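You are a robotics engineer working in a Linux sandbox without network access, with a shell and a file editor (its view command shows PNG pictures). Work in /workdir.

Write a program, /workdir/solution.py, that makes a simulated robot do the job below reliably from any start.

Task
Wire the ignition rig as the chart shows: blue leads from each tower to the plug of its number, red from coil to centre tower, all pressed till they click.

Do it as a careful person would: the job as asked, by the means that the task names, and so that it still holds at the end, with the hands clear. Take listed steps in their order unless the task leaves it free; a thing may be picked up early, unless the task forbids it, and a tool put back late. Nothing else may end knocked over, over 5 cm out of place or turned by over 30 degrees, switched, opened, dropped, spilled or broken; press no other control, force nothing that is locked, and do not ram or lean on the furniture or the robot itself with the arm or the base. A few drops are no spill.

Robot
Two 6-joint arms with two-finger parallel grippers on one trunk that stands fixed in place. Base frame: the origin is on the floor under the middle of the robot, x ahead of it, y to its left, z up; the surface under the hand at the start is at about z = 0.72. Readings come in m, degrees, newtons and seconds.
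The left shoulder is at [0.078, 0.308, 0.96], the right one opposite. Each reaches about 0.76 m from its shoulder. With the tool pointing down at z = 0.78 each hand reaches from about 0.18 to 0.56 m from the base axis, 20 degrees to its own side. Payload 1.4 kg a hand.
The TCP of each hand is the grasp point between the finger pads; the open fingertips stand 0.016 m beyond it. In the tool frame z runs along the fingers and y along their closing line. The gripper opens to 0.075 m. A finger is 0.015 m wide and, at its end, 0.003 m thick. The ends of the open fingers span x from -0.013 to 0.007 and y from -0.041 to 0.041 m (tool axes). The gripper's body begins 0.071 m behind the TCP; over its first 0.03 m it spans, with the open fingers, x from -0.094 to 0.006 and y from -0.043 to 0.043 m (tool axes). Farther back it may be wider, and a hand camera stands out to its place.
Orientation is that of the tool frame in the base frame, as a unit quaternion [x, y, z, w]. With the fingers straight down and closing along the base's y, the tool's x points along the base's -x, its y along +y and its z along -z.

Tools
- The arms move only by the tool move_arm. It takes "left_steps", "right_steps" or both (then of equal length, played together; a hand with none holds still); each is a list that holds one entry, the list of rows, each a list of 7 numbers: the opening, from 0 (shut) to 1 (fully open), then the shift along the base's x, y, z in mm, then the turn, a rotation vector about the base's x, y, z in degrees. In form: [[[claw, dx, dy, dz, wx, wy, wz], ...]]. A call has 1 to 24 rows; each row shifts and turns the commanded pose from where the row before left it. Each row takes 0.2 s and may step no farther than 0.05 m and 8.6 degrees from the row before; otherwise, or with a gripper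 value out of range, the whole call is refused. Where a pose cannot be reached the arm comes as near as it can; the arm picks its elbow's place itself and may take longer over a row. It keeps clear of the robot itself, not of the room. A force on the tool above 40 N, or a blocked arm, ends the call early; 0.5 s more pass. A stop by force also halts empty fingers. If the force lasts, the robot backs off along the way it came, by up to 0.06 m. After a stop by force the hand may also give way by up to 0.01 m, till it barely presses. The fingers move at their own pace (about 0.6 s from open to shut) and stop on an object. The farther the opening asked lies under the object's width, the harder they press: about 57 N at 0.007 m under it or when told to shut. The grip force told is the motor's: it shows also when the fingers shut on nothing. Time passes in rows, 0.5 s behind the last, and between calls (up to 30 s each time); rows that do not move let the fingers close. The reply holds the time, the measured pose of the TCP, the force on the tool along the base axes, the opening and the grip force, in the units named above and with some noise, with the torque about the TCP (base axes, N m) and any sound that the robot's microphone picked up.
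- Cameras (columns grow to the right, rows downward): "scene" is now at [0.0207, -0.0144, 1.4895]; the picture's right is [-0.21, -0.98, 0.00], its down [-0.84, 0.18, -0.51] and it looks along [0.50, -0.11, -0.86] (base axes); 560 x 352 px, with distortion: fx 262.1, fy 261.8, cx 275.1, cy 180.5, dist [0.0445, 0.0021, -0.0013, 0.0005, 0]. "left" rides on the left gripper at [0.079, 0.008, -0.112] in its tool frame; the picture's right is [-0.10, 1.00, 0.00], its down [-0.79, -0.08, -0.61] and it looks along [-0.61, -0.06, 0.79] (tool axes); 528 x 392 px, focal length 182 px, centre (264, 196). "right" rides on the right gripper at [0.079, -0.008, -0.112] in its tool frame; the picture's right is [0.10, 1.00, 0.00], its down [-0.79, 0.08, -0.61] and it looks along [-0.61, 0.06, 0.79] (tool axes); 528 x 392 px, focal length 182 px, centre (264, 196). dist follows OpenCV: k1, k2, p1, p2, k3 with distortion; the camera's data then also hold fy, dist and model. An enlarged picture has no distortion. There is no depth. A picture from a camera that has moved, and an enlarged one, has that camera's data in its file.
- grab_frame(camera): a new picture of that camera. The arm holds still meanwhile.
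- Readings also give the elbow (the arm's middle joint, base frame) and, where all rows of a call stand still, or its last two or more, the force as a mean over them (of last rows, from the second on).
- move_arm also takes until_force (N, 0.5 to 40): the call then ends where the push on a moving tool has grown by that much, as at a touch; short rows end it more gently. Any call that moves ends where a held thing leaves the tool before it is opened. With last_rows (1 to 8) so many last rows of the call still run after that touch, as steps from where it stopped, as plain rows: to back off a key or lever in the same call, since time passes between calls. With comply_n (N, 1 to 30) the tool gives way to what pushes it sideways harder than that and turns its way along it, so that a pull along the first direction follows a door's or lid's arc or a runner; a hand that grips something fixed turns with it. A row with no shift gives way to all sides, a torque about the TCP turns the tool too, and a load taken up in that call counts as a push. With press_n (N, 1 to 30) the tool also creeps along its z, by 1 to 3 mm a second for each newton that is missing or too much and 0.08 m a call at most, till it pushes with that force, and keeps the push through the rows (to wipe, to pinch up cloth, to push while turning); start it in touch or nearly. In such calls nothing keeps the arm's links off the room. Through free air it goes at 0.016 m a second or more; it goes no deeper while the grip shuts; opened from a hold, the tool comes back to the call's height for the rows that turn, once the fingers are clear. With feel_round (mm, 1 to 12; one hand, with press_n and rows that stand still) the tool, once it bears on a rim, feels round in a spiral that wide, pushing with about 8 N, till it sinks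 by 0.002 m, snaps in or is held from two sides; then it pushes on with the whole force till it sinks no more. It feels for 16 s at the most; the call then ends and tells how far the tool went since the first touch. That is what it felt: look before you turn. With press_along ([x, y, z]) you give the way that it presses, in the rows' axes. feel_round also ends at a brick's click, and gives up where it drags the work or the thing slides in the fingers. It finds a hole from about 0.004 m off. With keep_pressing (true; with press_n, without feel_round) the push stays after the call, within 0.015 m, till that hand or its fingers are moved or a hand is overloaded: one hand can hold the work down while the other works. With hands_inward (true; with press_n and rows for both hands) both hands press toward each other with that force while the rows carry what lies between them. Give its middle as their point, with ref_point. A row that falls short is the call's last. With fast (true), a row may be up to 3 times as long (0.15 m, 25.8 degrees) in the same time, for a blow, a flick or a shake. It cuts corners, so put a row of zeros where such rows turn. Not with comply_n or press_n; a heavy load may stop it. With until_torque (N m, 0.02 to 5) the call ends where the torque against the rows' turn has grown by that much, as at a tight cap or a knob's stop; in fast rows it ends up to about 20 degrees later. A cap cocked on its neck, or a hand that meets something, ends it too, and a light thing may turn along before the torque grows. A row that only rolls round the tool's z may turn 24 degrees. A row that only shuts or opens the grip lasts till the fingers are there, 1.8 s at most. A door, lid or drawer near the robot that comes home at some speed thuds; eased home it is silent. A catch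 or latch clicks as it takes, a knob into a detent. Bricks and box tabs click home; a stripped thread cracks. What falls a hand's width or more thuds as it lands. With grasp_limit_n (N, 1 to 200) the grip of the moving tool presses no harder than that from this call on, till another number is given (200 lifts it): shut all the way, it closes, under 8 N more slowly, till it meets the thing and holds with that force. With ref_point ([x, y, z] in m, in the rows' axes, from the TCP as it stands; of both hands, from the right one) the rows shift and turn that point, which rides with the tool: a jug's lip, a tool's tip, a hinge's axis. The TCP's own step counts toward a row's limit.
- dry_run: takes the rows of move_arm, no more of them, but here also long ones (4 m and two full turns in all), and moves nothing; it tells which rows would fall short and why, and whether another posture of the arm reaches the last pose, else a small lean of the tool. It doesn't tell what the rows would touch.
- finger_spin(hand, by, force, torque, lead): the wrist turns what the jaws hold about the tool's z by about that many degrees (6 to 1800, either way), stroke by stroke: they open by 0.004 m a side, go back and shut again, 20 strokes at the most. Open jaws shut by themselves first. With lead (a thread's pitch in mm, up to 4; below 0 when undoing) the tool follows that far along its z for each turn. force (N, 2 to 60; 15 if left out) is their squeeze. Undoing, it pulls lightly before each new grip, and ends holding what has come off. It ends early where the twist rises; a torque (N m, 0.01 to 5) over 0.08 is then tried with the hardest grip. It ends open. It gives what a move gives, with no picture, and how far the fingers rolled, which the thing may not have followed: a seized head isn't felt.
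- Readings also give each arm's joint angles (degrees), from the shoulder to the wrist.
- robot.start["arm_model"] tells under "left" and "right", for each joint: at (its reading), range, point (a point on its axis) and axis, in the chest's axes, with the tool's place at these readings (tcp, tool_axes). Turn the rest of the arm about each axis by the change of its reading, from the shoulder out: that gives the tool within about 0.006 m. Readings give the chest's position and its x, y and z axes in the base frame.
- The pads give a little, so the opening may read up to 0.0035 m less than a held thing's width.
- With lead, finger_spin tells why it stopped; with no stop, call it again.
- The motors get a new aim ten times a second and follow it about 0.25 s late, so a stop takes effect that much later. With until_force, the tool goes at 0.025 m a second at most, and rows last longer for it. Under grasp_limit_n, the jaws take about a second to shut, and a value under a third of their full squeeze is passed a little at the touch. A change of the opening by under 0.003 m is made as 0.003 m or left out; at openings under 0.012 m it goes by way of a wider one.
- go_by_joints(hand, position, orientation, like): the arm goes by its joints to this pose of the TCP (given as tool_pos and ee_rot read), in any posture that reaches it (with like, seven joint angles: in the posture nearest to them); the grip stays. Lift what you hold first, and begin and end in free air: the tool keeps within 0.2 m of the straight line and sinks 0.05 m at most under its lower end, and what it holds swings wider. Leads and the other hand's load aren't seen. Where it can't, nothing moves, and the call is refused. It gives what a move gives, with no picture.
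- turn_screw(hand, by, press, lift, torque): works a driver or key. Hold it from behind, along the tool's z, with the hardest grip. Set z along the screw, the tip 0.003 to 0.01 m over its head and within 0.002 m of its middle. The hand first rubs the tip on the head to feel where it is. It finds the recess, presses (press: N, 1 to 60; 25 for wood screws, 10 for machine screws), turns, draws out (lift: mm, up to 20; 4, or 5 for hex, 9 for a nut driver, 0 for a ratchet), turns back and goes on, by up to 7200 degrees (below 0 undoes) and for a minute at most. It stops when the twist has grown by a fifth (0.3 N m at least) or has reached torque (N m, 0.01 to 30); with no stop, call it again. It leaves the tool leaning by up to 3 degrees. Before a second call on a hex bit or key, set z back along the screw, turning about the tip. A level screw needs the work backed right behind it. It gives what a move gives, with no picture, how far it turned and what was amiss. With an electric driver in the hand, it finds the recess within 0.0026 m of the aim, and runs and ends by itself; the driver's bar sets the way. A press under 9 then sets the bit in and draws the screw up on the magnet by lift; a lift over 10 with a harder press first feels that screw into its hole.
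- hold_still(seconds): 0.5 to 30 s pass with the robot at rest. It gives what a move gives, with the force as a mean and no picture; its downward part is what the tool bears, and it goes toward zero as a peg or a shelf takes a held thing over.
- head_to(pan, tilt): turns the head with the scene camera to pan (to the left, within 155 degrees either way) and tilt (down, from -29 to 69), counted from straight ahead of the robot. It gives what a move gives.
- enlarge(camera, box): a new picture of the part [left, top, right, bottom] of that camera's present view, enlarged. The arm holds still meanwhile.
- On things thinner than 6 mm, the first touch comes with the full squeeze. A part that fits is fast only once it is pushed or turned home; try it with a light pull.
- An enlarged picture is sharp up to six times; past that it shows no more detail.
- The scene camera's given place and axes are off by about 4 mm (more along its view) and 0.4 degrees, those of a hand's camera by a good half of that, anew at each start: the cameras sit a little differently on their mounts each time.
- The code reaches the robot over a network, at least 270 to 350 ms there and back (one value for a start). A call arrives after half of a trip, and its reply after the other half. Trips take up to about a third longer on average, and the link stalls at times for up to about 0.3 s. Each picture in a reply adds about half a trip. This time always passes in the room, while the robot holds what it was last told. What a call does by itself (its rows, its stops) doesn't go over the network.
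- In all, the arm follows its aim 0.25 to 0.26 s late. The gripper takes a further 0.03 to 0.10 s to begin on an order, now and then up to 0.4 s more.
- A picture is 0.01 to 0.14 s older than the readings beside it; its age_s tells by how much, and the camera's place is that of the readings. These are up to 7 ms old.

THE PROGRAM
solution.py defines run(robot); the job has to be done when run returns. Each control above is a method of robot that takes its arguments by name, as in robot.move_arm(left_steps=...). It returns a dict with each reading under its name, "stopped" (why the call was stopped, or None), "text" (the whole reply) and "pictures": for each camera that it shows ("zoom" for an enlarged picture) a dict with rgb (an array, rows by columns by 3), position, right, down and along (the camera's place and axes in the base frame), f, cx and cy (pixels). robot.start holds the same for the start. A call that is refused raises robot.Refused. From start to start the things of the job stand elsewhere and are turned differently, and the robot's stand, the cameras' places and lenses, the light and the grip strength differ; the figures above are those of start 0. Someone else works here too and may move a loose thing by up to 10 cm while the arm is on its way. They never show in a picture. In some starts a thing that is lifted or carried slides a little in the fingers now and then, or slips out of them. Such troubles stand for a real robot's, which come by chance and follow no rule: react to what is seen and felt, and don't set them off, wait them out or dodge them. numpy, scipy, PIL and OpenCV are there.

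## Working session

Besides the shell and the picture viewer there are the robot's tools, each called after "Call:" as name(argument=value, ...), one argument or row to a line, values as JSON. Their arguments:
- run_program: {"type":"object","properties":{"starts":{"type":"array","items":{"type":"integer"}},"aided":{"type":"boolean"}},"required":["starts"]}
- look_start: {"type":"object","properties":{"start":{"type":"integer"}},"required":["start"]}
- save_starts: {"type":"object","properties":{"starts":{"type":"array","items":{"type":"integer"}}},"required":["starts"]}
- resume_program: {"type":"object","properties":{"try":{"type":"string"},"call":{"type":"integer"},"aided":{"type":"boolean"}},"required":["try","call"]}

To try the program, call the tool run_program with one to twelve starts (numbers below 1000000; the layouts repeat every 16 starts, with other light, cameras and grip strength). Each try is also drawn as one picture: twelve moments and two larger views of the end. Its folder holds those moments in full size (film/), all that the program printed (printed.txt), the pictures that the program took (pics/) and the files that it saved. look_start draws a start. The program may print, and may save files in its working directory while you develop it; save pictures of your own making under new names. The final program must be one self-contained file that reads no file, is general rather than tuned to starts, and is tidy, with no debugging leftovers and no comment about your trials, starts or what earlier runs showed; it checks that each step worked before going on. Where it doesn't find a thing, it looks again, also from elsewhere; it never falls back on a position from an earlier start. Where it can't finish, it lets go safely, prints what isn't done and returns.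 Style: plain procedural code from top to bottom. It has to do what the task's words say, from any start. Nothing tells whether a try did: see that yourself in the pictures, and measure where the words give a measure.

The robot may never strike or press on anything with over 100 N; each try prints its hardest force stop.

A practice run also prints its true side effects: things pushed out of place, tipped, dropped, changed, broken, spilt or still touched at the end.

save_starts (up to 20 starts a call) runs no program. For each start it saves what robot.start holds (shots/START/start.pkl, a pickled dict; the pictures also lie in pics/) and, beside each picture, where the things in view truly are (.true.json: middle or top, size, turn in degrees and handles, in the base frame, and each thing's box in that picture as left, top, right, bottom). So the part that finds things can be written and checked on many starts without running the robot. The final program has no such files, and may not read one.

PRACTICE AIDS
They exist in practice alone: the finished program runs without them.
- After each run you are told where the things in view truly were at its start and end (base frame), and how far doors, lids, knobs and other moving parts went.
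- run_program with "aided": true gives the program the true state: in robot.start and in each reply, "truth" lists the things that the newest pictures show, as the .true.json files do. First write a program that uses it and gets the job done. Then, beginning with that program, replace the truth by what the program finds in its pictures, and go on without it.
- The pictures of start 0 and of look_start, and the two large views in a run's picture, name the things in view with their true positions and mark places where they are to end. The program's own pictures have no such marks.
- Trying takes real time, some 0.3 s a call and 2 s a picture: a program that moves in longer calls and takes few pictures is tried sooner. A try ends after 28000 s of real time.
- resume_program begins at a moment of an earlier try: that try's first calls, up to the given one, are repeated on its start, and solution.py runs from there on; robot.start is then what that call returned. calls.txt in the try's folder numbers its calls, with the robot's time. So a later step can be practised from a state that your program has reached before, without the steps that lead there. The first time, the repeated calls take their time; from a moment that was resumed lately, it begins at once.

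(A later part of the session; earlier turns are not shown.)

```bash
cd /workdir; cat src/p4_see.py src/p9_tail.py
```

```text
# ---------------------------------------------------------------- seeing boots
# A boot's frame has its origin in the middle of the barrel, z along the pin and the tail toward -x.

PIN_TIP = np.array([0.0, 0.0, 0.028])
PIN_MIDDLE = np.array([0.0, 0.0, 0.02])
TAIL_END = np.array([-0.023, 0.0, -0.0045])
BOOT_TOP = np.array([0.0, 0.0, -0.012])
BARREL_BASE = 0.012
PITCH = 0.00025  # of the grid on which a socket's top is searched
BODY, BRASS, CABLE = range(3)


def rings(axis, through, profile):
    """Points on circles about a line along a coordinate axis; the profile lists station and radius."""
    a = np.linspace(0, 2 * np.pi, 24, endpoint=False)
    points = [np.roll(np.c_[0 * a + station, r * np.cos(a), r * np.sin(a)], axis, 1) for station, r in profile]
    return np.vstack(points) + through


# Each part: its colour, its surface, and how many points mark its outline.
BOOT_PARTS = (
    (BODY, rings(2, 0, [(-0.012, 0.007), (-0.009, 0.0085), (0.0105, 0.0085), (0.012, 0.008)]), 40),
    (BODY, rings(0, TAIL_END * UP, [(0.0, 0.0062), (-0.008, 0.006), (-0.023, 0.0044)]), 28),
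    (BRASS, rings(2, 0, [(0.012, 0.0028), (0.0265, 0.0028), (0.028, 0.0018)]), 36),
    (CABLE, rings(0, TAIL_END * UP, [(-0.023, 0.0029), (-0.029, 0.0029)]), 16))
OUTLINE_COLOUR = np.concatenate([[colour] * count for colour, _, count in BOOT_PARTS])


def spread_directions(count):
    k = np.arange(count) + 0.5
    z = 1 - 2 * k / count
    return heading(2.399963 * k) * np.sqrt(1 - z * z)[:, None] + z[:, None] * UP


def colours(view):
    """How blue, red, brassy, yellow (as brass that mirrors red things is too) and dark each pixel is."""
    if not hasattr(view, "colours"):
        r, g, b = np.moveaxis(np.log(cv2.GaussianBlur(view.rgb.astype(np.float32), (0, 0), 0.7) + 6), -1, 0)
        view.colours = {
            "blue": np.clip((b - r - 0.3) / 0.5, 0, 1) * np.clip((b - g - 0.12) / 0.12, 0, 1),
            "red": np.clip((r - g - 0.25) / 0.55, 0, 1) * np.clip((b - g + 0.2 * (r - g) + 0.04) / 0.08, 0, 1),
            "brass": np.clip((g - b - 0.2) / 0.35, 0, 1) * np.clip((0.55 * (g - b) - (r - g) + 0.04) / 0.08, 0, 1),
            "yellow": np.clip((g - b - 0.3 - 0.25 * np.maximum(r - g, 0)) / 0.2, 0, 1),
            "dark": np.clip((5.2 - np.maximum(np.maximum(r, g), b)) / 0.7, 0, 3)}
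    return view.colours


def boot_outline(sight):
    """Points on a boot's outline as seen along sight, their outward normals, and which of them show."""
    across = frame(sight, np.roll(sight, 1) * [1, -2, 3] + 0.01, np.zeros(3))[:3, :2]
    canvas = np.full((160, 160), -1, np.int16)
    points, normals = [], []
    for k in sorted(range(4), key=lambda k: -[0, 0, sight[2], -sight[0]][k]):
        hull = cv2.convexHull((BOOT_PARTS[k][1] @ across * 2000 + 80).astype(np.float32))
        cv2.fillConvexPoly(canvas, (hull * 16).astype(np.int32), BOOT_PARTS[k][0], shift=4)
    for _, surface, count in BOOT_PARTS:
        loop = surface[cv2.convexHull((surface @ across * 2000).astype(np.float32), returnPoints=False)[:, 0]]
        loop = np.vstack([loop, loop[:1]])
        gone = np.r_[0, np.cumsum(norm(np.diff(loop @ across, axis=0)))]
        at = (np.arange(count) + 0.5) / count * gone[-1]
        points.append(np.stack([np.interp(at, gone, c) for c in loop.T], -1))
        normals.append(unit(np.cross(np.diff(loop, axis=0)[np.searchsorted(gone, at) - 1], sight)))
    points, normals = np.vstack(points), np.vstack(normals)
    within, beyond = (canvas[tuple(np.rint((points + d * normals) @ across * 2000 + 80).astype(int).T[::-1])]
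                      for d in (-0.0008, 0.0008))
    cut_end = (points[:, 0] < -0.0285)
    return points, normals, (within == OUTLINE_COLOUR) & (beyond != OUTLINE_COLOUR) & ~cut_end


SIGHTS = spread_directions(400)
OUTLINES = [np.array(part) for part in zip(*map(boot_outline, SIGHTS))]


def outline_match(view, colour, poses, outline, reach):
    """For each pose and outline point, how clearly the picture changes colour there (at most 1)."""
    maps = colours(view)
    layers = np.dstack([maps["dark" if colour == "blue" else "red"], maps["brass"], maps[colour]])
    points, normals, shown = outline
    local = (inverse(view.T) @ poses).astype(np.float32)
    values = []
    for d in (-min(reach, 0.002), reach):
        p = (points + d * normals).astype(np.float32) @ np.swapaxes(local[:, :3, :3], 1, 2) + local[:, None, :3, 3]
        pixels = view.centre.astype(np.float32) + view.f * p[..., :2] / np.maximum(p[..., 2:], 0.01)
        values.append(sample(layers, pixels, np.nan)[:, np.arange(len(OUTLINE_COLOUR)), OUTLINE_COLOUR])
    return np.nan_to_num(np.clip(np.minimum(values[0] - values[1], 2 * values[0] - 0.4), -0.3, 1)) * shown


def likely_boots(views, colour, poses, count):
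    """The few poses, all unlike each other, that fit the pictures best."""
    score = 0
    for view in views:
        nearest = (dot((unit(poses[:, :3, 3] - view.T[:3, 3]))[:, None], np.swapaxes(poses[:, :3, :3], 1, 2)) @ SIGHTS.T).argmax(1)
        score = score + outline_match(view, colour, poses, [part[nearest] for part in OUTLINES], 0.003).sum(1)
    found = []
    for _ in range(count):
        found.append(poses[score.argmax()])
        score[norm(carry(poses, TAIL_END) - carry(found[-1], TAIL_END)) < 0.018] = -np.inf
    return found


def fit_boot(views, colour, start, spread, trust=None, pivot=np.zeros(3)):
    """Refine a boot's pose; the first view counts as exact and the others may be off a little.

    Spread is how far to search along and about the boot's own axes through the pivot, and trust how far it may stray.
    Gives the pose and, for each view, the share of the outline that was found and how far off the view is.
    """
    slack = np.repeat([0.0015 if view.camera == views[0].camera else 0.003 for view in views[1:]], 3)
    trust = np.r_[np.full(6, 9.0) if trust is None else trust, slack]
    mean, covariance = np.zeros(len(trust)), np.diag(np.r_[spread, slack] ** 2)
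    for reach in np.geomspace(0.003, 0.0006, 14):
        tries = S.random.multivariate_normal(mean, covariance, 260, method="cholesky")
        tries[0] = mean
        poses = start @ pose(rotation(tries[:, 3:6]), tries[:, :3] + pivot) @ pose(np.eye(3), -pivot)
        score, shares = -0.7 * dot(tries / trust, tries / trust), []
        for k, view in enumerate(views):
            outline = boot_outline(unit(poses[0, :3, 3] - view.T[:3, 3]) @ poses[0, :3, :3])
            moved = shifted(poses, tries[:, 3 + 3 * k:6 + 3 * k] * (k > 0))
            match = outline_match(view, colour, moved, outline, max(reach, 1.3 * depth(view, start[:3, 3]) / view.f)).sum(1)
            score = score + match
            shares.append(match[0] / outline[2].sum())
        best = tries[np.argsort(-score)[:26]]
        covariance = 0.35 * covariance + 0.65 * (best - mean).T @ (best - mean) / len(best)
        mean = best.mean(0)
    return start @ shifted(nudge(mean[:6]), pivot) @ pose(np.eye(3), -pivot), np.array(shares), np.r_[0, 0, 0, mean[6:]].reshape(-1, 3)


def brass_rays(view):
    """Lines of sight to the brassy spots of a picture that have the size of a pin."""
    _, _, stats, centres = cv2.connectedComponentsWithStats((colours(view)["brass"] > 0.4).astype(np.uint8))
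    area = stats[1:, cv2.CC_STAT_AREA] / view.scale ** 2
    order = np.argsort(-area)
    return rays(view, centres[1:][order[(area[order] > 5e-6) & (area[order] < 3e-4)][:80]])


def colour_near(views, places, kind, reach):
    """The share of the pictures that show a colour near each place; a place outside a picture counts half."""
    total = 0.0
    for view in views:
        apart = cv2.distanceTransform((colours(view)[kind] < 0.5).astype(np.uint8), cv2.DIST_L2, 3)
        got = sample(apart, project(view, places), np.nan) * depth(view, places) / view.f
        total = total + np.nan_to_num(np.exp(-(got / reach) ** 4), nan=0.5)
    return total / len(views)


def find_pins(views, colour, region):
    """Places in a region where the pictures agree on a brassy spot near a lead, the likeliest first."""
    eyes, sights = [view.T[:3, 3] for view in views], [brass_rays(view) for view in views]
    places = [np.zeros((0, 3))]
    for i, j in combinations(range(len(views)), 2):
        a, b, span = sights[i][:, None], sights[j], eyes[j] - eyes[i]
        c = dot(a, b)
        on_a = eyes[i] + a * ((dot(a, span) - c * dot(b, span)) / (1.000001 - c * c))[..., None]
        on_b = eyes[j] + b * dot(on_a - eyes[j], b)[..., None]
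        places.append(((on_a + on_b) / 2)[(np.abs(c) < 0.96) & (norm(on_a - on_b) < 0.009)])
    places = np.vstack(places)
    places, pins = places[region(places)], []
    score = (colour_near(views, places, "brass", 0.009) + colour_near(views, places, colour, 0.055)
             + colour_near(views, places, "dark" if colour == "blue" else "red", 0.018))
    while len(places) and score.max() > 1.8:
        group = norm(places - places[score.argmax()]) < 0.012
        pins.append(places[group].mean(0))
        places, score = places[~group], score[~group]
    return pins


def ring_templates(scale):
    """What the edges of a socket's hole, sleeve and top look like from above: by direction, and in all."""
    x, y = np.meshgrid(*[np.arange(-44, 45) * PITCH / scale] * 2)
    r, angle = np.hypot(x, y), np.arctan2(y, x)
    band = sum(weight * np.exp(-((r - radius) / 0.0004) ** 2) / radius for radius, weight in ((0.0039, 1.0), (0.0047, 0.6), (0.00905, 0.8)))
    return [(band * part / band.sum()).astype(np.float32) for part in (np.cos(2 * angle), np.sin(2 * angle), 1.0)]


RING_SCALES = np.linspace(0.944, 1.056, 9)
RINGS = [ring_templates(scale) for scale in RING_SCALES]


def peak(score, within):
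    """Weights that average over the places whose score is near the best."""
    weight = np.maximum(score - score.max() + within, 0)
    return weight / weight.sum()


def beside_boots(view, boots):
    """A picture that is 0 where the boots show and 1 elsewhere."""
    free = np.ones(view.rgb.shape[:2], np.float32)
    for B in boots:
        for _, surface, _ in BOOT_PARTS:
            cv2.fillConvexPoly(free, cv2.convexHull(project(view, carry(B, surface)).astype(np.int32)), 0)
    return free


def cable_over(view, hole, boots=()):
    """How much of a socket's top a picture shows covered by cable, beside the boots; red counts once the red lead is in."""
    disc = np.vstack([radius * heading(np.arange(0, 2 * np.pi, 0.0005 / radius)) for radius in np.arange(0.0005, 0.009, 0.0005)])
    cable = (colours(view)["blue"] > 0.4) | ((colours(view)["red"] > 0.75) & ({"coil", "centre tower"} <= set(S.plugged)))
    return sample(beside_boots(view, boots) * cable, project(view, hole + disc + 0.003 * UP)).mean()


def find_hole(view, guess, reach, boots=()):
    """Where a socket's hole is, with the range taken from its size, and how clearly it shows (at most 0.8) past the boots."""
    steps = np.arange(-95, 96) * PITCH
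    grid = guess + np.stack(np.broadcast_arrays(steps, steps[:, None], 0.0), -1)
    glare = cv2.erode((view.rgb.min(2) > 248).astype(np.uint8), np.ones((7, 7), np.uint8))
    pixels = project(view, grid)
    shown = cv2.erode(sample(beside_boots(view, boots) * (1 - glare), pixels), np.ones((5, 5)))
    flat = cv2.GaussianBlur(sample(np.log(view.rgb.astype(np.float32) + 25), pixels), (0, 0), 0.8)
    gx, gy = (cv2.Sobel(flat, -1, *order, scale=0.125) for order in ((1, 0), (0, 1)))
    weight = shown / (dot(gx, gx) + dot(gy, gy) + 0.001)
    images = weight * (dot(gx, gx) - dot(gy, gy)), 2 * weight * dot(gx, gy), shown
    cosine, sine, seen = np.swapaxes([[cv2.filter2D(image, -1, part) for image, part in zip(images, ring)] for ring in RINGS], 0, 1)
    score = (cosine + sine) / (seen + 0.25) * (norm(grid - guess) < reach)
    weight, eye = peak(score, 0.04), view.T[:3, 3]
    scale = 1 + (weight.sum((1, 2)) @ RING_SCALES - 1) * np.clip((score.max() - 0.35) / 0.25, 0.2, 1)
    return eye + (np.tensordot(weight.sum(0), grid, 2) - eye) / scale, score.max()


def centre_pin(view, colour, B):
    """The shift across the line of sight that lays a boot's pin on its picture, and the share of its outline that is found."""
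    sight = unit(carry(B, PIN_TIP) - view.T[:3, 3])
    steps = np.arange(-12, 13) * 0.0002
    shifts = np.stack(np.meshgrid(steps, steps), -1).reshape(-1, 2) @ frame(sight, B[:3, 0], sight)[:3, :2].T
    outline = boot_outline(sight @ B[:3, :3])
    weight = np.where(OUTLINE_COLOUR == BRASS, 1.0, 0.03) * outline[2]
    score = sum(outline_match(view, colour, shifted(B, shifts), outline, reach) for reach in (0.0004, 0.0009)) @ weight / (2 * weight.sum())
    return peak(score - 6000 * dot(shifts, shifts), 0.05) @ shifts, score.max()


def boot_views(hand, B, margin):
    """Close pictures of a boot from a hand's camera and from each other camera that sees it."""
    others = [camera for camera in ("scene", OTHER[hand]) if in_sight(camera, carry(B, PIN_TIP / 2))
              and not (camera in S.held and sight_gap(camera_now(camera)[:3, 3], B[:3, 3], (tool(camera) @ S.held[camera])[None, :3, 3], 0.02) < 0)]
    return [look(camera, carry(B, np.array([PIN_TIP, TAIL_END, -PIN_TIP / 2])), margin) for camera in [hand] + others]


# ---------------------------------------------------------------- turning or drawing out a boot that is in its socket

SWIVELS = np.radians([-80, -60, -40, 40, 60, 80])
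COVERING = 0.0115


def arc_costs(costs, start, change):
    """For each grip, the highest of the costs on the way from a heading of the tail through a change of it."""
    return costs[:, off_heading(start + change / 2) < abs(change) / 2 + 0.09].max(1)


def go_to_tail(hands, name, B, change):
    """Bring one of the hands near the tail of a boot that is in a socket. Gives that hand and its grip, or None."""
    costs = {}
    for hand in hands:
        costs[hand] = arc_costs(seating_costs(hand, name, GRIPS), tail_heading(B), change) + S.random.uniform(0, 0.7, len(GRIPS))
        for distance in (0.0, 0.04) if OTHER[hand] in S.held else ():
            q = np.nan_to_num(joints_for(hand, backed(B @ GRIPS, distance)))
            costs[hand] += 80 * np.maximum(0.035 - arms_gap(hand, q, RELEASE_OPENING, joints(OTHER[hand]), 0.01), 0)
    hand = min(hands, key=lambda hand: costs[hand].min())
    grip, S.claw[hand] = GRIPS[costs[hand].argmin()], RELEASE_OPENING
    if OTHER[hand] not in S.held:
        rest(OTHER[hand])
    return (hand, grip) if costs[hand].min() < 50 and travel({hand: joints_for(hand, backed(B @ grip, 0.04))}) else None


def take_tail(hands, name, B, change=0.0):
    """Grip a boot that is in a socket by its tail, which may have swung round. Gives the hand that holds it, or None."""
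    colour = colour_at(name)
    for attempt in range(3):
        hand, grip = go_to_tail(hands, name, B, change) or (None, None)
        if hand is None:
            continue
        views = boot_views(hand, B, 0.025)
        seen = likely_boots(views, colour, B @ pose(turn(2, HEADINGS), np.zeros(3)), 1)[0]
        swung, B = norm(rotvec(seen[:3, :3] @ B[:3, :3].T)), seen
        keep('hand', views, B); say('   swung %.0f' % np.degrees(swung))
        if swung > 0.4 and attempt < 2:
            continue
        for distance in (0.025, 0.012, 0.0):
            spread = np.array([0.003, 0.003, 0.002, 0.02, 0.02, 0.15])
            B, shares, _ = fit_boot(boot_views(hand, B, 0.018), colour, B, spread, spread)
            say('   seated', shares.round(2))
            glide({hand: backed(B @ grip, distance)}, 0.04)
            settle(hand, backed(B @ grip, distance), tolerance=0.0015)
        set_grip(hand, 0.0)
        say('closed', opening(hand))
        if holds_boot(hand):
            S.held[hand] = inverse(tool(hand)) @ B
            return hand
        let_go(hand, RELEASE_OPENING)
    return None


def draw_out(hands, name, B):
    """Take a boot out of a socket. Gives whether it came."""
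    for _ in range(2):
        hand, pops = take_tail(hands, name, B), S.pops
        if hand and pull_out(hand, name):
            S.pops = max(pops, S.pops - 1)
            measure_grip(hand, colour_at(name), 0.002)
            return True
        if hand:
            let_go(hand, RELEASE_OPENING)
    return False


def unplug(name):
    """Take a seated boot out again."""
    B = S.plugged.pop(name)
    if not draw_out(list(SIDE), name, B):
        S.plugged[name] = B


def passing(line, place):
    """How narrowly a cable passes over a place; where it lies lower or much higher, it counts as farther off."""
    apart = denser(line) - place
    height = apart[:, 2]
    return (norm(apart[:, :2]) + np.maximum(np.maximum(0.15 * height, -2 * height), height - 0.025)).min()


def choose_swivel(lines, covered):
    """Which boot to turn, and by what angle, so that its cable comes off the covered sockets. Gives None where none will do."""
    free = [socket_place(name) for name in SOCKETS if name not in S.plugged]
    best = (1.5, None)
    for name, line in lines.items():
        if min(passing(line, socket_place(other)) for other in covered) > COVERING:
            continue
        B, arm = S.plugged.pop(name), line - socket_place(name)
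        tail = tail_costs(name)
        costs = np.vstack([seating_costs(hand, name, GRIPS) for hand in SIDE]) + tail - tail[off_heading(tail_heading(B)).argmin()]
        S.plugged[name] = B
        along = np.maximum(1 - STEP * np.arange(len(line))[:, None] / CABLE_LENGTH, 0) ** 2
        nearness = [sum(np.exp(-(passing(line + along * (arm @ turn(2, -change) - arm), place) / 0.02) ** 2) for place in free)
                    for change in np.r_[0, SWIVELS]]
        for change, near in zip(SWIVELS, nearness[1:]):
            cost = (4 * (near - nearness[0]) + 0.2 * arc_costs(costs, tail_heading(B), change).min() + 0.3 * abs(change)
                    + S.random.uniform(0, 0.5))
            say('   swivel?', name, np.degrees(change).round(), 'near %.2f -> %.2f cost %.1f' % (nearness[0], near, cost))
            best = min(best, (cost, (name, change)), key=lambda option: option[0])
    return best[1]


def swivel(name, change):
    """Turn a seated boot in its socket."""
    B = S.plugged.pop(name)
    hand = take_tail(list(SIDE), name, B, change)
    if hand:
        now = tool(hand) @ S.held[hand]
        turns = turn(2, change * eased(int(abs(change) / 0.05)))
        path = as_read(hand, joints_for(hand, pose(turns @ now[:3, :3], now[:3, 3] - 0.001 * UP) @ inverse(S.held[hand])))
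        path = path[np.cumsum(np.isnan(path).any((1, 2))) == 0]
        say('   before', F(hand).round(), S.last[hand + '_torque'])
        stopped = len(path) and play({hand: path}, until_torque=0.8)
        B = seated(name, tail_heading(tool(hand) @ S.held[hand]))
        say('SWIVEL', name, hand, np.degrees([tail_heading(now), change, tail_heading(B)]).round(), stopped, F(hand).round(), S.last[hand + '_torque'], opening(hand))
        let_go(hand, RELEASE_OPENING)
    S.plugged[name] = B


def drag_aside(views, name):
    """Pinch the cable that lies over a socket and draw it off to one side. Gives whether that could be done."""
    place = socket_place(name)

    def near(points):
        return (norm(points[..., :2] - place[:2]) < 0.06) & (np.abs(points[..., 2] - place[2]) < 0.04)

    found = [(colour, line) for colour in {colour_at(plugged) for plugged in S.plugged} for line in trace_cables(views, colour, near)]
    colour, line = min(found, key=lambda cable: passing(cable[1], place), default=(None, None))
    say('drag', name, [(c[0], len(l), round(passing(l, place), 3)) for c, l in found])
    if line is None or passing(line, place) > 1.3 * COVERING:
        return False
    apart = norm(line - place)
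    cost, hand, T = best_pinch(line, [other for _, other in found if other is not line], 60 * apart + 99 * (apart > 0.055))
    keep('drag', views, found, T)
    if cost > 50:
        return False
    k = np.clip(apart.argmin(), 2, len(line) - 3)
    across = unit(np.cross(line[k + 2] - line[k - 2], UP))
    aside = np.outer([-0.055, -0.045, -0.035, -0.025, 0.025, 0.035, 0.045, 0.055], across)
    shifts = (aside[:, None] + np.outer([-0.015, -0.005, 0.005, 0.015], UP)).reshape(-1, 3)
    moved = line + shifts[:, None] * np.exp(-(norm(line - T[:3, 3]) / 0.07) ** 2)[:, None]
    free = np.array([socket_place(other) for other in SOCKETS if other not in S.plugged])
    q, awkward = posture_costs(hand, shifted(T, shifts))
    costs = (awkward + 600 * np.maximum(0.004 - room_gaps(hand, q, PICK_OPENING).min(1), 0) + 30 * shifts[:, 2]
             + 3 * np.exp(-(norm(moved[:, :, None, :2] - free[:, :2]).min(1) / 0.025) ** 2).sum(1)
             + S.random.uniform(0, 1.0) * np.sign(shifts @ across) * S.random.choice([-1, 1]))
    shift = shifts[costs.argmin()]
    say('   drag', hand, 'cost %.1f %.1f' % (cost, costs.min()), ((T[:3, 3] - place) * 1000).round(), (shift * 1000).round())
    if not pinch_cable(SimpleNamespace(hand=hand, pose=T, colour=colour, lift=0.01, cables=np.vstack([l for c, l in found if c == colour]))):
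        return False
    T = tool(hand)
    if not glide({hand: shifted(T, shift * [1, 1, 0] + max(shift[2] - 0.005, 0) * UP)}, 0.04, until_force=18):
        glide({hand: shifted(T, shift - 0.01 * UP)}, 0.04, until_force=15)
    say('   dragged', ((tool(hand) - T)[:3, 3] * 1000).round(), opening(hand))
    let_go(hand, PICK_OPENING)
    return True
```

```bash
cd /workdir; cat src/p5_trace.py; cat lib.py; cat t128.py
```

```text
# ---------------------------------------------------------------- seeing cables

CABLE_RADIUS = 0.003
CABLE_LENGTH = 0.3
STEP = 0.006
BENDS = np.array([(0.0, 0.0)] + [(bend, 2 * np.pi * k / count) for bend, count in ((0.11, 6), (0.24, 9), (0.42, 11), (0.65, 12), (0.9, 14))
                                 for k in range(count)])


def find_chart():
    """Place the chart by the line along which its pale board meets the bench."""
    xs, ys = np.arange(0.17, 0.42, 0.002), np.arange(-0.32, 0.32, 0.004)
    ground = carry(rig_pose(), np.stack(np.broadcast_arrays(xs, ys[:, None], TABLE_Z), -1).reshape(-1, 3))
    view = look("scene", ground[::40], 0.01)
    r, g, b = np.moveaxis(sample(view.rgb.astype(np.float32), project(view, ground)).reshape(len(ys), -1, 3) + 1, -1, 0)
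    warmth = r / b / np.median((r / b)[:, :25])
    pale = ((warmth > 1.15) & (warmth < 1.7) & (g > np.median(g[:, :25]))).astype(float)
    edge = ndimage.correlate1d(pale, np.r_[[-1.0] * 5, [0.5] * 10] / 5, 1, origin=-2)
    feet = np.c_[xs[edge.argmax(1)], ys][edge.max(1) > 0.75]
    best = feet[:0]
    for yaw in np.arange(-0.4, 0.4, 0.01):
        ahead = feet @ [np.cos(yaw), np.sin(yaw)]
        for level in ahead[::6]:
            on_line = feet[np.abs(ahead - level) < 0.004]
            if len(on_line) > len(best):
                best = on_line
    if len(best) >= 35:
        slope, x = np.polyfit(best[:, 1], best[:, 0], 1)
        y = (best[0, 1] + best[-1, 1]) / 2
        S.chart = (x + slope * y, y, -np.arctan(slope), max(0.22, 0.44 - (best[-1, 1] - y)))


def ridge(view, colour):
    """Distance in pixels to the edge of the cable's colour, positive inside it; and where things may hide it."""
    mask = (colours(view)[colour] > 0.5).astype(np.uint8)
    within = cv2.distanceTransform(mask, cv2.DIST_L2, 5)
    distance = cv2.GaussianBlur(np.clip(within - cv2.distanceTransform(1 - mask, cv2.DIST_L2, 5), -60, 60), (0, 0), 0.6)
    widest = view.scale * (0.011 if colour == "blue" else 0.007)
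    blob = cv2.distanceTransform((within < widest).astype(np.uint8), cv2.DIST_L2, 5) < widest + 2
    hidden = (colours(view)["dark"] > 1.3) | (colours(view)["red" if colour == "blue" else "blue"] > 0.5)
    return np.dstack([distance, blob | (hidden & (mask == 0))]).astype(np.float32)


def cable_score(views, ridges, points):
    """How well the pictures agree that the points lie on the middle of a cable (at most 1)."""
    total = 0.0
    for view, image in zip(views, ridges):
        got = sample(image, project(view, points), np.nan)
        value = np.clip(got[..., 0] * depth(view, points) / view.f / CABLE_RADIUS + 0.15, -1.3, 1)
        total = total + np.nan_to_num(value * (1 - got[..., 1]) - 0.1 * got[..., 1], nan=-0.1)
    return total / len(views)


def crest_pixels(image, most):
    """Pixels on the middle of the cables in a picture."""
    distance = image[..., 0] * (1 - image[..., 1])
    pixels = np.argwhere((distance > 0.8) & (distance >= cv2.dilate(distance, np.ones((3, 3))) - 0.2))[:, ::-1]
    return pixels[::len(pixels) // most + 1]


def align_views(views):
    """Shift each picture's camera a little, so that all agree on the cables that the first one shows."""
    heights = TABLE_Z + CABLE_RADIUS + np.arange(0, 0.04, 0.0015)
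    ridges = [np.maximum(ridge(view, "blue"), ridge(view, "red")) * np.float32([1, 0]) for view in views]
    points = np.stack([at_height(views[0], crest_pixels(ridges[0], 250), z) for z in heights], 1)
    if len(points) < 20:
        return
    grid = np.array([(x, y, 0) for x in range(-7, 8) for y in range(-7, 8) if x * x + y * y < 55]) * 0.0013
    scores = [cable_score([view], [image], points - grid[:, None, None]).clip(-0.3) for view, image in zip(views[1:], ridges[1:])]
    chosen = np.zeros((len(scores),) + points.shape[:2])
    raised = 0.25 * np.minimum((heights - heights[0]) / 0.006, 1)
    shifts = {}
    for _ in range(3):
        for k in np.argsort([view.slack for view in views[1:]]):
            fit = (scores[k] + chosen.sum(0) - chosen[k] - raised).max(2).mean(1)
            shifts[k] = (fit - 0.012 * (norm(grid) / views[k + 1].slack) ** 2).argmax()
            chosen[k] = scores[k][shifts[k]]
    for k, index in shifts.items():
        views[k + 1].T = shifted(views[k + 1].T, grid[index])


def follow(views, ridges, start, directions):
    """Follow a cable from a point by a beam search. Gives the points of its middle line."""
    paths = np.tile(start, (len(directions), 1, 1))
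    fan = heading(BENDS[:, 1]) * np.sin(BENDS[:, :1]) + np.cos(BENDS[:, :1]) * UP
    aloft = bench_distance(start[None])[0] > 0.04  # there no other cables mislead, so sharp hooks are believed
    bending = 1.3 * BENDS[:, 0] ** 2 / (1 + 2.0 * aloft * BENDS[:, 0] ** 2)
    gains, best, line = np.zeros(len(paths)), 0.0, paths[0]
    for step in range(int(CABLE_LENGTH / STEP) + 1):
        ways = fan @ np.swapaxes(frame(directions, np.roll(directions, 1, 1) * [1, -2, 3] + 0.01, start)[:, :3, :3], 1, 2)
        ahead = paths[:, -1:] + STEP * ways
        gain = gains[:, None] + cable_score(views, ridges, ahead) - 0.25 - bending - 150 * np.maximum(TABLE_Z + 0.001 - ahead[..., 2], 0)
        order = np.argsort(-gain, None)[:900]
        ahead, ways, gain, parents = ahead.reshape(-1, 3)[order], ways.reshape(-1, 3)[order], gain.ravel()[order], order // len(BENDS)
        if step > 2:
            gain = gain - 250 * np.maximum(0.009 - norm(paths[parents, :-2] - ahead[:, None]).min(1), 0)
        order = np.argsort(-gain)
        cells = np.floor(ahead[order] / 0.0016) @ [1, 1e3, 1e6] + np.floor(ways[order] / 0.35) @ [1e9, 1e10, 1e11]
        kept = order[np.sort(np.unique(cells, return_index=True)[1])[:130]]
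        paths, directions, gains = np.concatenate([paths[parents[kept]], ahead[kept, None]], 1), ways[kept], gain[kept]
        if gains[0] > best:
            best, line = gains[0], paths[0]
        if gains[0] < best - 2.0:
            break
    return line.copy()


def explain(views, ridges, points, radius=CABLE_RADIUS + 0.001):
    """Mark the points of a traced cable in the pictures as something that may hide other cables."""
    for view, image in zip(views, ridges):
        known = np.zeros(image.shape[:2], np.uint8)
        for point in points:
            if depth(view, point) > 0.03:
                centre = tuple(int(16 * u) for u in project(view, point).clip(-999, 999))
                cv2.circle(known, centre, int(16 * radius * view.f / depth(view, point)), 1, -1, shift=4)
        image[..., 1] = np.maximum(image[..., 1], known * (image[..., 0] > -1))


def loose_pixels(view, colour, known):
    """The pixels on the middle of cables of a colour, other than the cables whose points are known."""
    image = ridge(view, colour)
    explain([view], [image], known, 0.009)
    return crest_pixels(image, 2000)


def trace_cables(views, colour, region):
    """The middle lines of the cables of one colour in a region."""
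    ridges = [ridge(view, colour) for view in views]
    points = np.vstack([view.T[:3, 3] + rays(view, crest_pixels(image, 300))[:, None] * np.arange(0.12, 1.1, 0.002)[:, None]
                        for view, image in zip(views[:3], ridges)])
    if not len(points):
        return []
    possible = region(points)
    score = np.full(possible.shape, -1.0)
    score[possible] = cable_score(views, ridges, points[possible])
    seeds = points[np.arange(len(points)), score.argmax(1)][score.max(1) > 0.4]
    seeds = seeds[bench_distance(seeds) > np.where(seeds[:, 2] > 0.75, 0.001, -0.003)]
    lines = []
    for _ in range(30):
        score = cable_score(views, ridges, seeds)
        if not len(seeds) or score.max() < 0.4:
            break
        support = np.exp(-(norm(seeds[:, None] - seeds) / 0.03) ** 2) @ (score > 0.4)
        seed = seeds[(score * np.minimum(support, 12)).argmax()]
        line = follow(views, ridges, seed, spread_directions(30))
        for _ in range(2):
            if len(line) > 4:
                line = follow(views, ridges, line[-1], unit(line[-3:-2] - line[-1]))
        seeds = seeds[norm(seeds - seed) > 0.008]
        if len(line) >= 6 and np.median(bench_distance(line)) > -0.002:
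            line[1:-1] = (line[:-2] + 2 * line[1:-1] + line[2:]) / 4
            lines.append(line)
            explain(views, ridges, denser(line))
    return lines


def trace_from_boot(views, ridges, B):
    """The cable that leaves a boot's tail."""
    return follow(views, ridges, carry(B, TAIL_END), SIGHTS[SIGHTS @ B[:3, 0] < -0.8])


def find_boots(views, colour, region):
    """The boots in a region, each with the cable that leaves it. The pictures are shifted to agree on them."""
    turns = (frame(spread_directions(130), np.array([0.3, 0.5, 0.8]), np.zeros(3))[:, None, :3, :3]
             @ turn(2, np.radians(np.arange(0, 360, 20)))).reshape(-1, 3, 3)
    ridges = [ridge(view, colour) for view in views]

    def fitted(start):
        B, shares, shifts = fit_boot(views, colour, start, np.array([0.003] * 3 + [0.2, 0.2, 0.3]))
        moved = [SimpleNamespace(**{**vars(view), "T": shifted(view.T, -shift)}) for view, shift in zip(views, shifts)]
        share = np.sort(shares)[-3:].mean()
        line = trace_from_boot(moved, ridges, B) if share > 0.35 else []
        return SimpleNamespace(pose=B, line=line, share=share, shifts=shifts * (shares > 0.4)[:, None], shares=shares,
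                               spots=np.array([project(view, B[:3, 3]) / view.scale for view in moved]),
                               merit=share + 0.15 * min(len(line) / 10, 1))

    boots = []
    for pin in find_pins(views, colour, region)[:8]:
        if any(norm(carry(boot.pose, PIN_MIDDLE) - pin) < 0.015 for boot in boots):
            continue
        fits = [fitted(start) for start in likely_boots(views, colour, pose(turns, pin - turns @ PIN_MIDDLE), 2)]
        boot = max(fits, key=lambda fit: fit.merit)
        if boot.share > 0.33 and boot.merit < 0.85:
            fits += [fitted(boot.pose @ pose(turn(2, roll), np.zeros(3))) for roll in np.radians([60, 120, 180, 240, 300])]
            boot = max(fits, key=lambda fit: fit.merit)
        say('   boot %.2f %d' % (boot.share, len(boot.line)))
        if boot.share > 0.45 and len(boot.line) > 5:
            boots = [other for other in boots if other.merit > boot.merit or not same_boot(boot, other)]
            if not any(same_boot(boot, other) for other in boots):
                boots.append(boot)
                for view, shift in zip(views, boot.shifts):
                    view.T = shifted(view.T, -shift / len(boots))
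    return boots


def same_boot(a, b):
    """Whether two finds are one boot: they share a place, the cable that leaves them, or their outline in some picture."""
    apart = norm(a.pose[:3, 3] - b.pose[:3, 3])
    shared = np.median(norm(a.line[4:14, None] - denser(b.line[:24])).min(1))
    alike = (norm(a.spots - b.spots) < 0.004) & (np.minimum(a.shares, b.shares) > 0.45)
    return apart < 0.012 or (apart < 0.04 and shared < 0.005) or alike.any()


def denser(line):
    at = np.arange(0, len(line) - 0.9, 0.25)
    return np.stack([np.interp(at, np.arange(len(line)), c) for c in line.T], -1)


def survey(hand, centre, half):
    """Pictures of a patch of the bench from the scene camera and from several places of a hand's camera."""
    corners = centre + np.array([[x, y, z] for x in (-1, 1) for y in (-1, 1) for z in (0, 1)]) * np.r_[half, 0.04]
    views = [look("scene", corners, 0.01)]
    register(views[0], 0.01, 6)
    S.claw[hand] = FULL_OPENING
    options = viewing_poses(hand, centre, 0.27, 0.36)
    eyes = unit((forward(hand, options) @ mount(hand))[:, :3, 3] - centre)
    visited = [unit(views[0].T[:3, 3] - centre)]
    for _ in range(7):
        if len(views) == 5 or not len(options):
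            break
        novelty = np.min([norm(eyes - eye) for eye in visited], 0).clip(max=0.6)
        k = (novelty + 0.6 * eyes[:, 2] - 0.1 * norm(options - joints(hand))).argmax()
        visited.append(eyes[k])
        if travel({hand: options[k]}):
            views.append(look(hand, corners, 0.0))
            register(views[-1], 0.035, 5)
    align_views(views)
    return views
import pickle,glob,json,sys,time,os
for _f in sorted(glob.glob('/workdir/src/p[1-9]_*.py')): exec(compile(open(_f).read(),_f,'exec'))
np.set_printoptions(precision=4,suppress=True,linewidth=200)
def state(path):
    d,more=pickle.load(open(glob.glob('/workdir/runs/'+path+'*.pkl')[0],'rb')); take_readings(d['last']); vars(S).update(d); return more
def pic(f,cam):
    f=glob.glob('/workdir/runs/'+f+'*.png')[0]
    c=json.load(open(f[:-4]+'.json')); c['rgb']=cv2.imread(f)[...,::-1].copy(); return make_view(cam,c)
def draw_boot(view,T,k=2,half=0.04,size=400,im=None):
    pts,nr,sh=boot_outline(unit(T[:3,3]-view.T[:3,3])@T[:3,:3])
    c=project(view,T[:3,3]); k=size/(2*half*view.f/depth(view,T[:3,3]))
    M=np.array([[k,0,size/2-k*c[0]],[0,k,size/2-k*c[1]]])
    im=cv2.warpAffine(view.rgb,M,(size,size),flags=cv2.INTER_CUBIC)
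    im=(255*(im/255.)**0.7).astype(np.uint8)
    for p,cl in zip(project(view,carry(T,pts[sh])),OUTLINE_COLOUR[sh]):
        u=M@np.r_[p,1]; cv2.circle(im,(int(u[0]*8),int(u[1]*8)),9,[(0,255,0),(255,0,255),(255,255,0)][cl],-1,cv2.LINE_AA,3)
    return im
def sheet(ims,cols,out='/workdir/v/a.png',labels=None):
    h=max(i.shape[0] for i in ims); w=max(i.shape[1] for i in ims); rows=-(-len(ims)//cols)
    M=np.zeros((rows*h,cols*w,3),np.uint8)
    for n,i in enumerate(ims):
        i=i.copy()
        if labels: cv2.putText(i,str(labels[n]),(3,14),0,0.45,(255,255,0),1,cv2.LINE_AA)
        M[n//cols*h:n//cols*h+i.shape[0],n%cols*w:n%cols*w+i.shape[1]]=i
    cv2.imwrite(out,M[...,::-1])
PAL=[(255,255,0),(0,255,0),(255,0,255),(0,255,255),(255,128,0),(255,255,255),(128,255,128),(255,128,128),(0,0,0)]
def draw_lines(view,lines):
    im=view.rgb.copy()
    for n,l in enumerate(lines):
        u=project(view,l); cv2.polylines(im,[(u*8).astype(np.int32)],False,PAL[n%9],1,cv2.LINE_AA,3)
        for e in (0,-1): cv2.circle(im,tuple(u[e].astype(int)),3,PAL[n%9],1)
        cv2.putText(im,'%d'%(len(l)*6-6),tuple(u[len(u)//2].astype(int)+3),0,0.4,PAL[n%9],1,cv2.LINE_AA)
    return im
def F(h): return np.array(S.last[h+"_force"])
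def kept(f):
    things,st=pickle.load(open(f,'rb')); take_readings(st['last']); vars(S).update(st); return things
def keep(*a): pass
def say(*a):
    if os.environ.get("SAY"): print(*a)
# pin pictures at COVERED events
from lib import *
import re
ims=[];lab=[]
for f in sorted(glob.glob(f'runs/{sys.argv[1]}_start*/log.txt')):
    L=open(f).read().split('\n'); d=f[:-8]
    for i,l in enumerate(L):
        if 'COVERED' in l:
            n=int(L[i-1][1:].split()[0]); v,B,found=kept(f'{d}/keep_{n:04d}_pin.pkl')
            c=project(v,found); k=200/(0.06*v.f/depth(v,found))
            im=cv2.warpAffine(v.rgb,np.array([[k,0,100-k*c[0]],[0,k,100-k*c[1]]]),(200,200),flags=cv2.INTER_CUBIC)
            name=min(SOCKETS,key=lambda n:norm(socket_place(n)-found))
            ims.append((255*(im/255.)**0.7).astype(np.uint8)); lab.append(d[-2:]+':%d %s %s h%d'%(n,name[0]+name[-1],L[i-1].split()[-1],len(S.held)))
sheet(ims,8,labels=lab)
```

```bash
cd /workdir; cat lg.sh; grep -n -E "lay down|tangled|thud|JOB|checkpoint" runs/039_start82/log.txt | head -40; echo; grep -n -E "take lost|pop|thud|retrace|STOP" runs/039_start76/log.txt | head -40
```

```text
#!/bin/bash
D='   boot |checkpoint|   follow|   grip|heard|first touch'
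grep -v -E "${3:-$D}" /workdir/runs/$1_start$2/log.txt | sed -E 's/ cpu[0-9]*\]/]/; s/ +/ /g; s/np.float64\(([^)]*)\)/\1/g; s/stopped in row [0-9]+ \([a-z]+ hand\)//; s/; the commanded pose.*//' | tr -d "'" | cut -c1-130
5:[76 174s cpu6] JOB ((tower 1, plug 1), blue)
6:[76 174s cpu6] checkpoint 
29:[113 249s cpu18] checkpoint 
56:[144 294s cpu26] checkpoint 
78:[179 357s cpu28] checkpoint 
100:[216 413s cpu28] checkpoint 
105:[262 500s cpu33] JOB ((tower 2, plug 2), blue)
106:[262 500s cpu34] checkpoint 
129:[305 589s cpu45] checkpoint 
151:[338 630s cpu52] checkpoint 
167:[358 683s cpu55] checkpoint 
188:[391 739s cpu56] checkpoint 
205:[443 826s cpu63] JOB ((tower 5, plug 5), blue)
206:[443 826s cpu64] checkpoint 
207:[446 849s cpu64] {heard: thud}
222:[457 875s cpu68] lay down left [0.07 0.23 0.78] 16.0 88.0 0.033
223:[466 902s cpu68] checkpoint 
226:[486 936s cpu70] JOB ((coil, centre tower), red)
227:[486 936s cpu71] checkpoint 
257:[526 1024s cpu84] checkpoint 
301:[564 1092s cpu100] checkpoint 
322:[600 1152s cpu102] checkpoint 
335:[618 1172s cpu102] checkpoint 
355:[653 1232s cpu103] checkpoint 
359:[685 1292s cpu108] JOB ((tower 5, plug 5), blue)
360:[685 1292s cpu108] checkpoint 
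398:[738 1429s cpu138] checkpoint 
422:[761 1468s cpu145] checkpoint 
456:[817 1581s cpu159] checkpoint 
459:[819 1583s cpu159] checkpoint 
480:[852 1639s cpu160] checkpoint 
485:[897 1728s cpu171] JOB ((tower 6, plug 6), blue)
486:[897 1728s cpu171] checkpoint 
487:[900 1752s cpu171] {heard: thud, thud}
517:[938 1832s cpu190] checkpoint 
538:[970 1877s cpu196] checkpoint 
552:[989 1909s cpu198] checkpoint 
565:[1005 1933s cpu199] checkpoint 
569:[1010 1943s cpu200] checkpoint 
571:[1011 1946s cpu200] {heard: thud}

232:[482 894s cpu62] STOP : the force on the tool changed by as much as was asked; the commanded
653:[1138 2248s cpu261] retrace 150 154
688:[1173 2314s cpu283] retrace 185 191
825:[1344 2717s cpu370] retrace 254 255
865:[1413 2815s cpu378] STOP : the held thing left the tool; the commanded pose is now the measured
979:[1554 3116s cpu457] STOP : the force on the tool passed its limit at 52 N (the readings are fro
980:[1556 3119s cpu457] STOP : the force on the tool passed its limit at 49 N (the readings are fro
999:[1595 3175s cpu458] {heard: pop}
1003:[1598 3183s cpu458] STOP : the force on the tool changed by as much as was asked; the commanded
1004:[1598 3183s cpu458] retrace 23 52
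1005:[1599 3185s cpu458] retrace 0 52
1006:[1600 3186s cpu458] take lost
1008:[1603 3195s cpu458] {heard: pop, thud, thud, thud}
1026:[1642 3252s cpu463] {heard: pop}
1173:[1864 3624s cpu517] STOP : the force on the tool passed its limit at 41 N (the readings are fro
1411:[2320 4461s cpu598] STOP : the held thing left the tool; the commanded pose is now the measured
```

```bash
cd /workdir; for r in 038 039; do for f in runs/${r}_start*/log.txt; do echo -n "$(basename $(dirname $f)): laydown $(grep -c 'lay down' $f) lost $(grep -c -E 'take lost|\] lost' $f) anew $(grep -c 'both anew' $f) thud $(grep -c thud $f) pop $(grep -c "heard: pop" $f) regrip $(grep -c '\] regrip ' $f) seatfail $(grep -c 'seat failed' $f) stops $(grep -c STOP $f)"; echo; done; done
```

```text
038_start60: laydown 1 lost 0 anew 1 thud 2 pop 0 regrip 1 seatfail 5 stops 9
038_start61: laydown 2 lost 1 anew 0 thud 2 pop 2 regrip 10 seatfail 8 stops 1
038_start62: laydown 9 lost 2 anew 1 thud 1 pop 0 regrip 4 seatfail 2 stops 5
038_start63: laydown 5 lost 1 anew 1 thud 2 pop 0 regrip 9 seatfail 8 stops 4
038_start64: laydown 2 lost 0 anew 0 thud 0 pop 2 regrip 10 seatfail 16 stops 26
038_start65: laydown 3 lost 0 anew 0 thud 1 pop 0 regrip 4 seatfail 2 stops 1
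038_start66: laydown 10 lost 2 anew 0 thud 3 pop 2 regrip 3 seatfail 3 stops 12
038_start67: laydown 6 lost 13 anew 0 thud 1 pop 1 regrip 4 seatfail 3 stops 17
038_start68: laydown 6 lost 2 anew 0 thud 2 pop 0 regrip 6 seatfail 6 stops 6
038_start69: laydown 4 lost 0 anew 0 thud 2 pop 1 regrip 9 seatfail 14 stops 1
038_start70: laydown 2 lost 0 anew 0 thud 0 pop 2 regrip 7 seatfail 3 stops 1
038_start71: laydown 5 lost 1 anew 0 thud 0 pop 0 regrip 6 seatfail 2 stops 5
039_start72: laydown 0 lost 0 anew 1 thud 1 pop 1 regrip 6 seatfail 12 stops 5
039_start73: laydown 2 lost 1 anew 0 thud 2 pop 1 regrip 6 seatfail 6 stops 1
039_start74: laydown 9 lost 1 anew 0 thud 1 pop 0 regrip 4 seatfail 6 stops 4
039_start75: laydown 0 lost 0 anew 0 thud 0 pop 1 regrip 3 seatfail 4 stops 1
039_start76: laydown 3 lost 2 anew 0 thud 1 pop 3 regrip 4 seatfail 5 stops 7
039_start77: laydown 0 lost 2 anew 1 thud 2 pop 2 regrip 9 seatfail 16 stops 10
039_start78: laydown 1 lost 0 anew 1 thud 1 pop 0 regrip 6 seatfail 10 stops 1
039_start79: laydown 0 lost 0 anew 0 thud 0 pop 0 regrip 4 seatfail 9 stops 2
039_start80: laydown 0 lost 0 anew 0 thud 0 pop 0 regrip 1 seatfail 2 stops 3
039_start81: laydown 2 lost 0 anew 0 thud 1 pop 0 regrip 8 seatfail 6 stops 2
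039_start82: laydown 3 lost 0 anew 1 thud 6 pop 0 regrip 2 seatfail 6 stops 3
039_start83: laydown 1 lost 0 anew 0 thud 2 pop 2 regrip 6 seatfail 12 stops 2
```

```bash
cd /workdir; grep -n -E "lay down|take tangled|thud" runs/039_start82/log.txt; ./lg.sh 039 82 | awk -F'[][ ]' '$2>=1005 && $2<=1130' | head -60; echo; ./lg.sh 039 76 | awk -F'[][ ]' '$2>=1590 && $2<=1650' | head -40; ls runs/039_start82 | grep -v -E "^ck_|^keep_" ; ls runs/039_start82/pics | head -3; ls runs/039_start82/film
```

```text
207:[446 849s cpu64] {heard: thud}
222:[457 875s cpu68] lay down left [0.07 0.23 0.78] 16.0 88.0 0.033
487:[900 1752s cpu171] {heard: thud, thud}
571:[1011 1946s cpu200] {heard: thud}
627:[1087 2090s cpu218] {heard: thud}
628:[1089 2095s cpu218] lay down right [ 0.08 -0.21  0.78] 59.0 70.0 0.032
974:[1598 3273s cpu454] {heard: thud}
1005:[1647 3345s cpu472] take tangled
1006:[1648 3359s cpu472] lay down left [0.06 0.24 0.78] 1.0 12.0 0.03
1009:[1670 3412s cpu474] {heard: thud, thud}
[1005 1933s] seat failed True False [array([ 1., -0., -4.]), array([ 3., 2., -2.])]
[1005 1933s] waits {left: 0.6, right: 0.8}
[1007 1943s] seat right plug 6 {left: 50.0, right: 20.0} cost 9.9 [-38. 14. -0.]
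[1010 1943s] both anew
[1016 1970s] regrip right False cost 1.7 [-44. 14. -2.] [10. 20.] [-0.5 0.6 -0.6]
[1034 2003s] regripped [-44. 14. -3.] 0.0102
[1041 2016s] scan [(0.81, 240)] [240] 
[1042 2016s] in the way 0.006
[1042 2016s] take cost 0.2 False [30. 10.]
[1058 2046s] closed 0.0109
[1060 2046s] plan cost 6.6
[1060 2046s] take None
[1060 2046s] waits {left: 0.5, right: 0.8}
[1060 2046s] way 90 0.0
[1062 2058s] seat right plug 6 {left: 50.0, right: 20.0} cost 6.6 [-44. 14. -3.]
[1066 2062s] hover [0.1 0.2 0.5] [ 6. 4. -0.] q3 58
[1067 2062s] pin [-2.8 -1.4 21.1] read [-0.2 0.4 21.6] 0.69 0.91
[1069 2064s] pin [ 1. 2.1 12.4] read [ 0.6 1.6 11.2] 0.7 0.92
[1071 2066s] pin [0.3 0.4 8.8] read [0.2 0.5 8.5] 0.67 0.93
[1074 2071s] land u -0.6 v 0.5 z -2.2 0.56 brass 1.0 [-0.7 0.3 -3.9] cover 3
[1077 2075s] pin [-1.3 -2.2 2.6] read [-1.6 -1.2 3.8] 0.52 0.88
[1080 2080s] land u 1.0 v -5.2 z -0.1 0.61 brass 1.0 [ 5.9 -0.3 -3.5] cover 10
[1081 2083s] COVERED
[1081 2083s] ENTER False
[1082 2084s] pull 0 -0.8 [0. 2. 4.] 0.0102
[1086 2087s] seat failed True False [array([ 2., 2., -4.]), array([-1., -0., -2.])]
[1089 2095s] lay down right [ 0.08 -0.21 0.78] 59.0 70.0 0.032
[1105 2135s] holes plug 2 [0.11 0.2 0.21 0.25 0.32]
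[1105 2135s] inspect [150, 114, 294, 294, 126, 72, 18, 42] [] {t1: -10, p1: 35, p2: -119, t2: -130, cl: -55, cr: 4, p5: -120, t5: 
[1116 2164s] options [ 0.05 -0.17] [(b, 3.5), (b, 15.9)]
[1128 2192s] options [-0.04 0.22] []
[1128 2192s] pick right blue 3.5 [ 0.12 -0.24 0.73]

[1590 3167s] pull 8 -10.1 [ 1. 1. -8.] 0.0102
[1591 3169s] pull 12 -7.9 [ -6. 10. -16.] 0.0102
[1592 3170s] pull 16 -5.5 [ 1. 3. -20.] 0.0102
[1593 3172s] pull 20 -2.1 [ -4. 8. -26.] 0.0102
[1594 3174s] pull 24 0.5 [ 1. 0. -31.] 0.0102
[1595 3175s] pull 28 87.7 [ -1. -2. -11.] 0.0102
[1598 3183s] STOP : the force on the tool changed by as much as was asked; the commanded
[1598 3183s] retrace 23 52
[1599 3185s] retrace 0 52
[1600 3186s] take lost
[1613 3212s] holes tower 1 [0.46 0.53 0.56 0.59 0.6 ]
[1613 3212s] EMPTY tower 1
[1613 3212s] inspect [168, 108, 216, 294, 306, 204, 288] [] {p1: 80, p2: -84, t2: -60, t5: 135, p5: -125, t6: 59, p6: -29}
[1613 3212s] JOB ((tower 1, plug 1), blue)
[1617 3224s] swung 0
[1619 3224s] seated [0.57 0.58]
[1624 3230s] seated [0.47 0.48]
[1628 3233s] seated [0.42 0.16]
[1634 3241s] closed 0.0105
[1635 3242s] pull 0 -16.3 [-6. -1. 0.] 0.0105
[1636 3244s] pull 4 -15.7 [-1. -1. -3.] 0.0105
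[1637 3245s] pull 8 -14.9 [-8. -2. -8.] 0.0105
[1638 3246s] pull 12 -13.7 [ -6. -1. -12.] 0.0105
[1639 3248s] pull 16 -12.6 [ -7. -1. -17.] 0.0105
[1640 3249s] pull 20 -10.4 [ -9. -2. -20.] 0.0105
[1641 3251s] pull 24 -7.7 [ -7. -1. -23.] 0.0105
[1642 3252s] pull 28 24.9 [-1. 0. -5.] 0.0105
calls.txt
film
film.png
log.txt
pics
printed.txt
solution.py
000_left.json
000_left.png
000_right.json
00_0s.png
01_78s.png
02_197s.png
03_399s.png
04_760s.png
05_1036s.png
06_1425s.png
07_1952s.png
08_2662s.png
09_3113s.png
10_3638s.png
11_4163s.png
```

```bash
cd /workdir; cat t124.py; ls runs/039_start82/keep_16[4-9]*; python3 t124.py 039:82:1647; sed -n 1648,1672p runs/039_start82/calls.txt | cut -c1-170
```

```text
# kept air views, raw: run:start:call (first 3 views)
from lib import *
ims=[];lab=[]
for a in sys.argv[1:]:
    r,s,n=a.split(':')
    f=min(glob.glob(f'runs/{r}_start{s}/keep_*_air.pkl'),key=lambda f:abs(int(f.split('keep_')[1][:4])-int(n)))
    views,holder,colour=kept(f)
    for v in views:
        ims.append((255*(cv2.resize(v.rgb,(400,297),interpolation=cv2.INTER_AREA)/255.)**0.7).astype(np.uint8)); lab.append(a+v.camera[0]+(' held' if holder in S.held else ''))
    ims+=[0*ims[-1]]*(-len(ims)%4); lab+=['']*(-len(lab)%4)
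sheet(ims,4,labels=lab)
runs/039_start82/keep_1640_air.pkl
runs/039_start82/keep_1647_air.pkl
runs/039_start82/keep_1657_patch.pkl
runs/039_start82/keep_1666_pick.pkl
runs/039_start82/keep_1668_patch.pkl
runs/039_start82/keep_1677_pick.pkl
1648 3359.4 s move_arm
1649 3361.9 s move_arm
1650 3365.6 s move_arm
1651 3371.2 s move_arm
1652 3372.3 s move_arm
1653 3373.5 s move_arm
1654 3375.2 s move_arm
1655 3379.4 s move_arm
1656 3383.1 s move_arm
1657 3383.4 s enlarge
1658 3384.0 s enlarge
1659 3387.7 s move_arm
1660 3388.0 s enlarge
1661 3392.8 s move_arm
1662 3393.2 s enlarge
1663 3395.2 s move_arm
1664 3395.5 s enlarge
1665 3398.4 s move_arm
1666 3398.7 s enlarge
1667 3404.8 s move_arm
1668 3405.1 s enlarge
1669 3405.7 s enlarge
1670 3411.6 s move_arm
1671 3411.9 s enlarge
1672 3414.7 s move_arm
```

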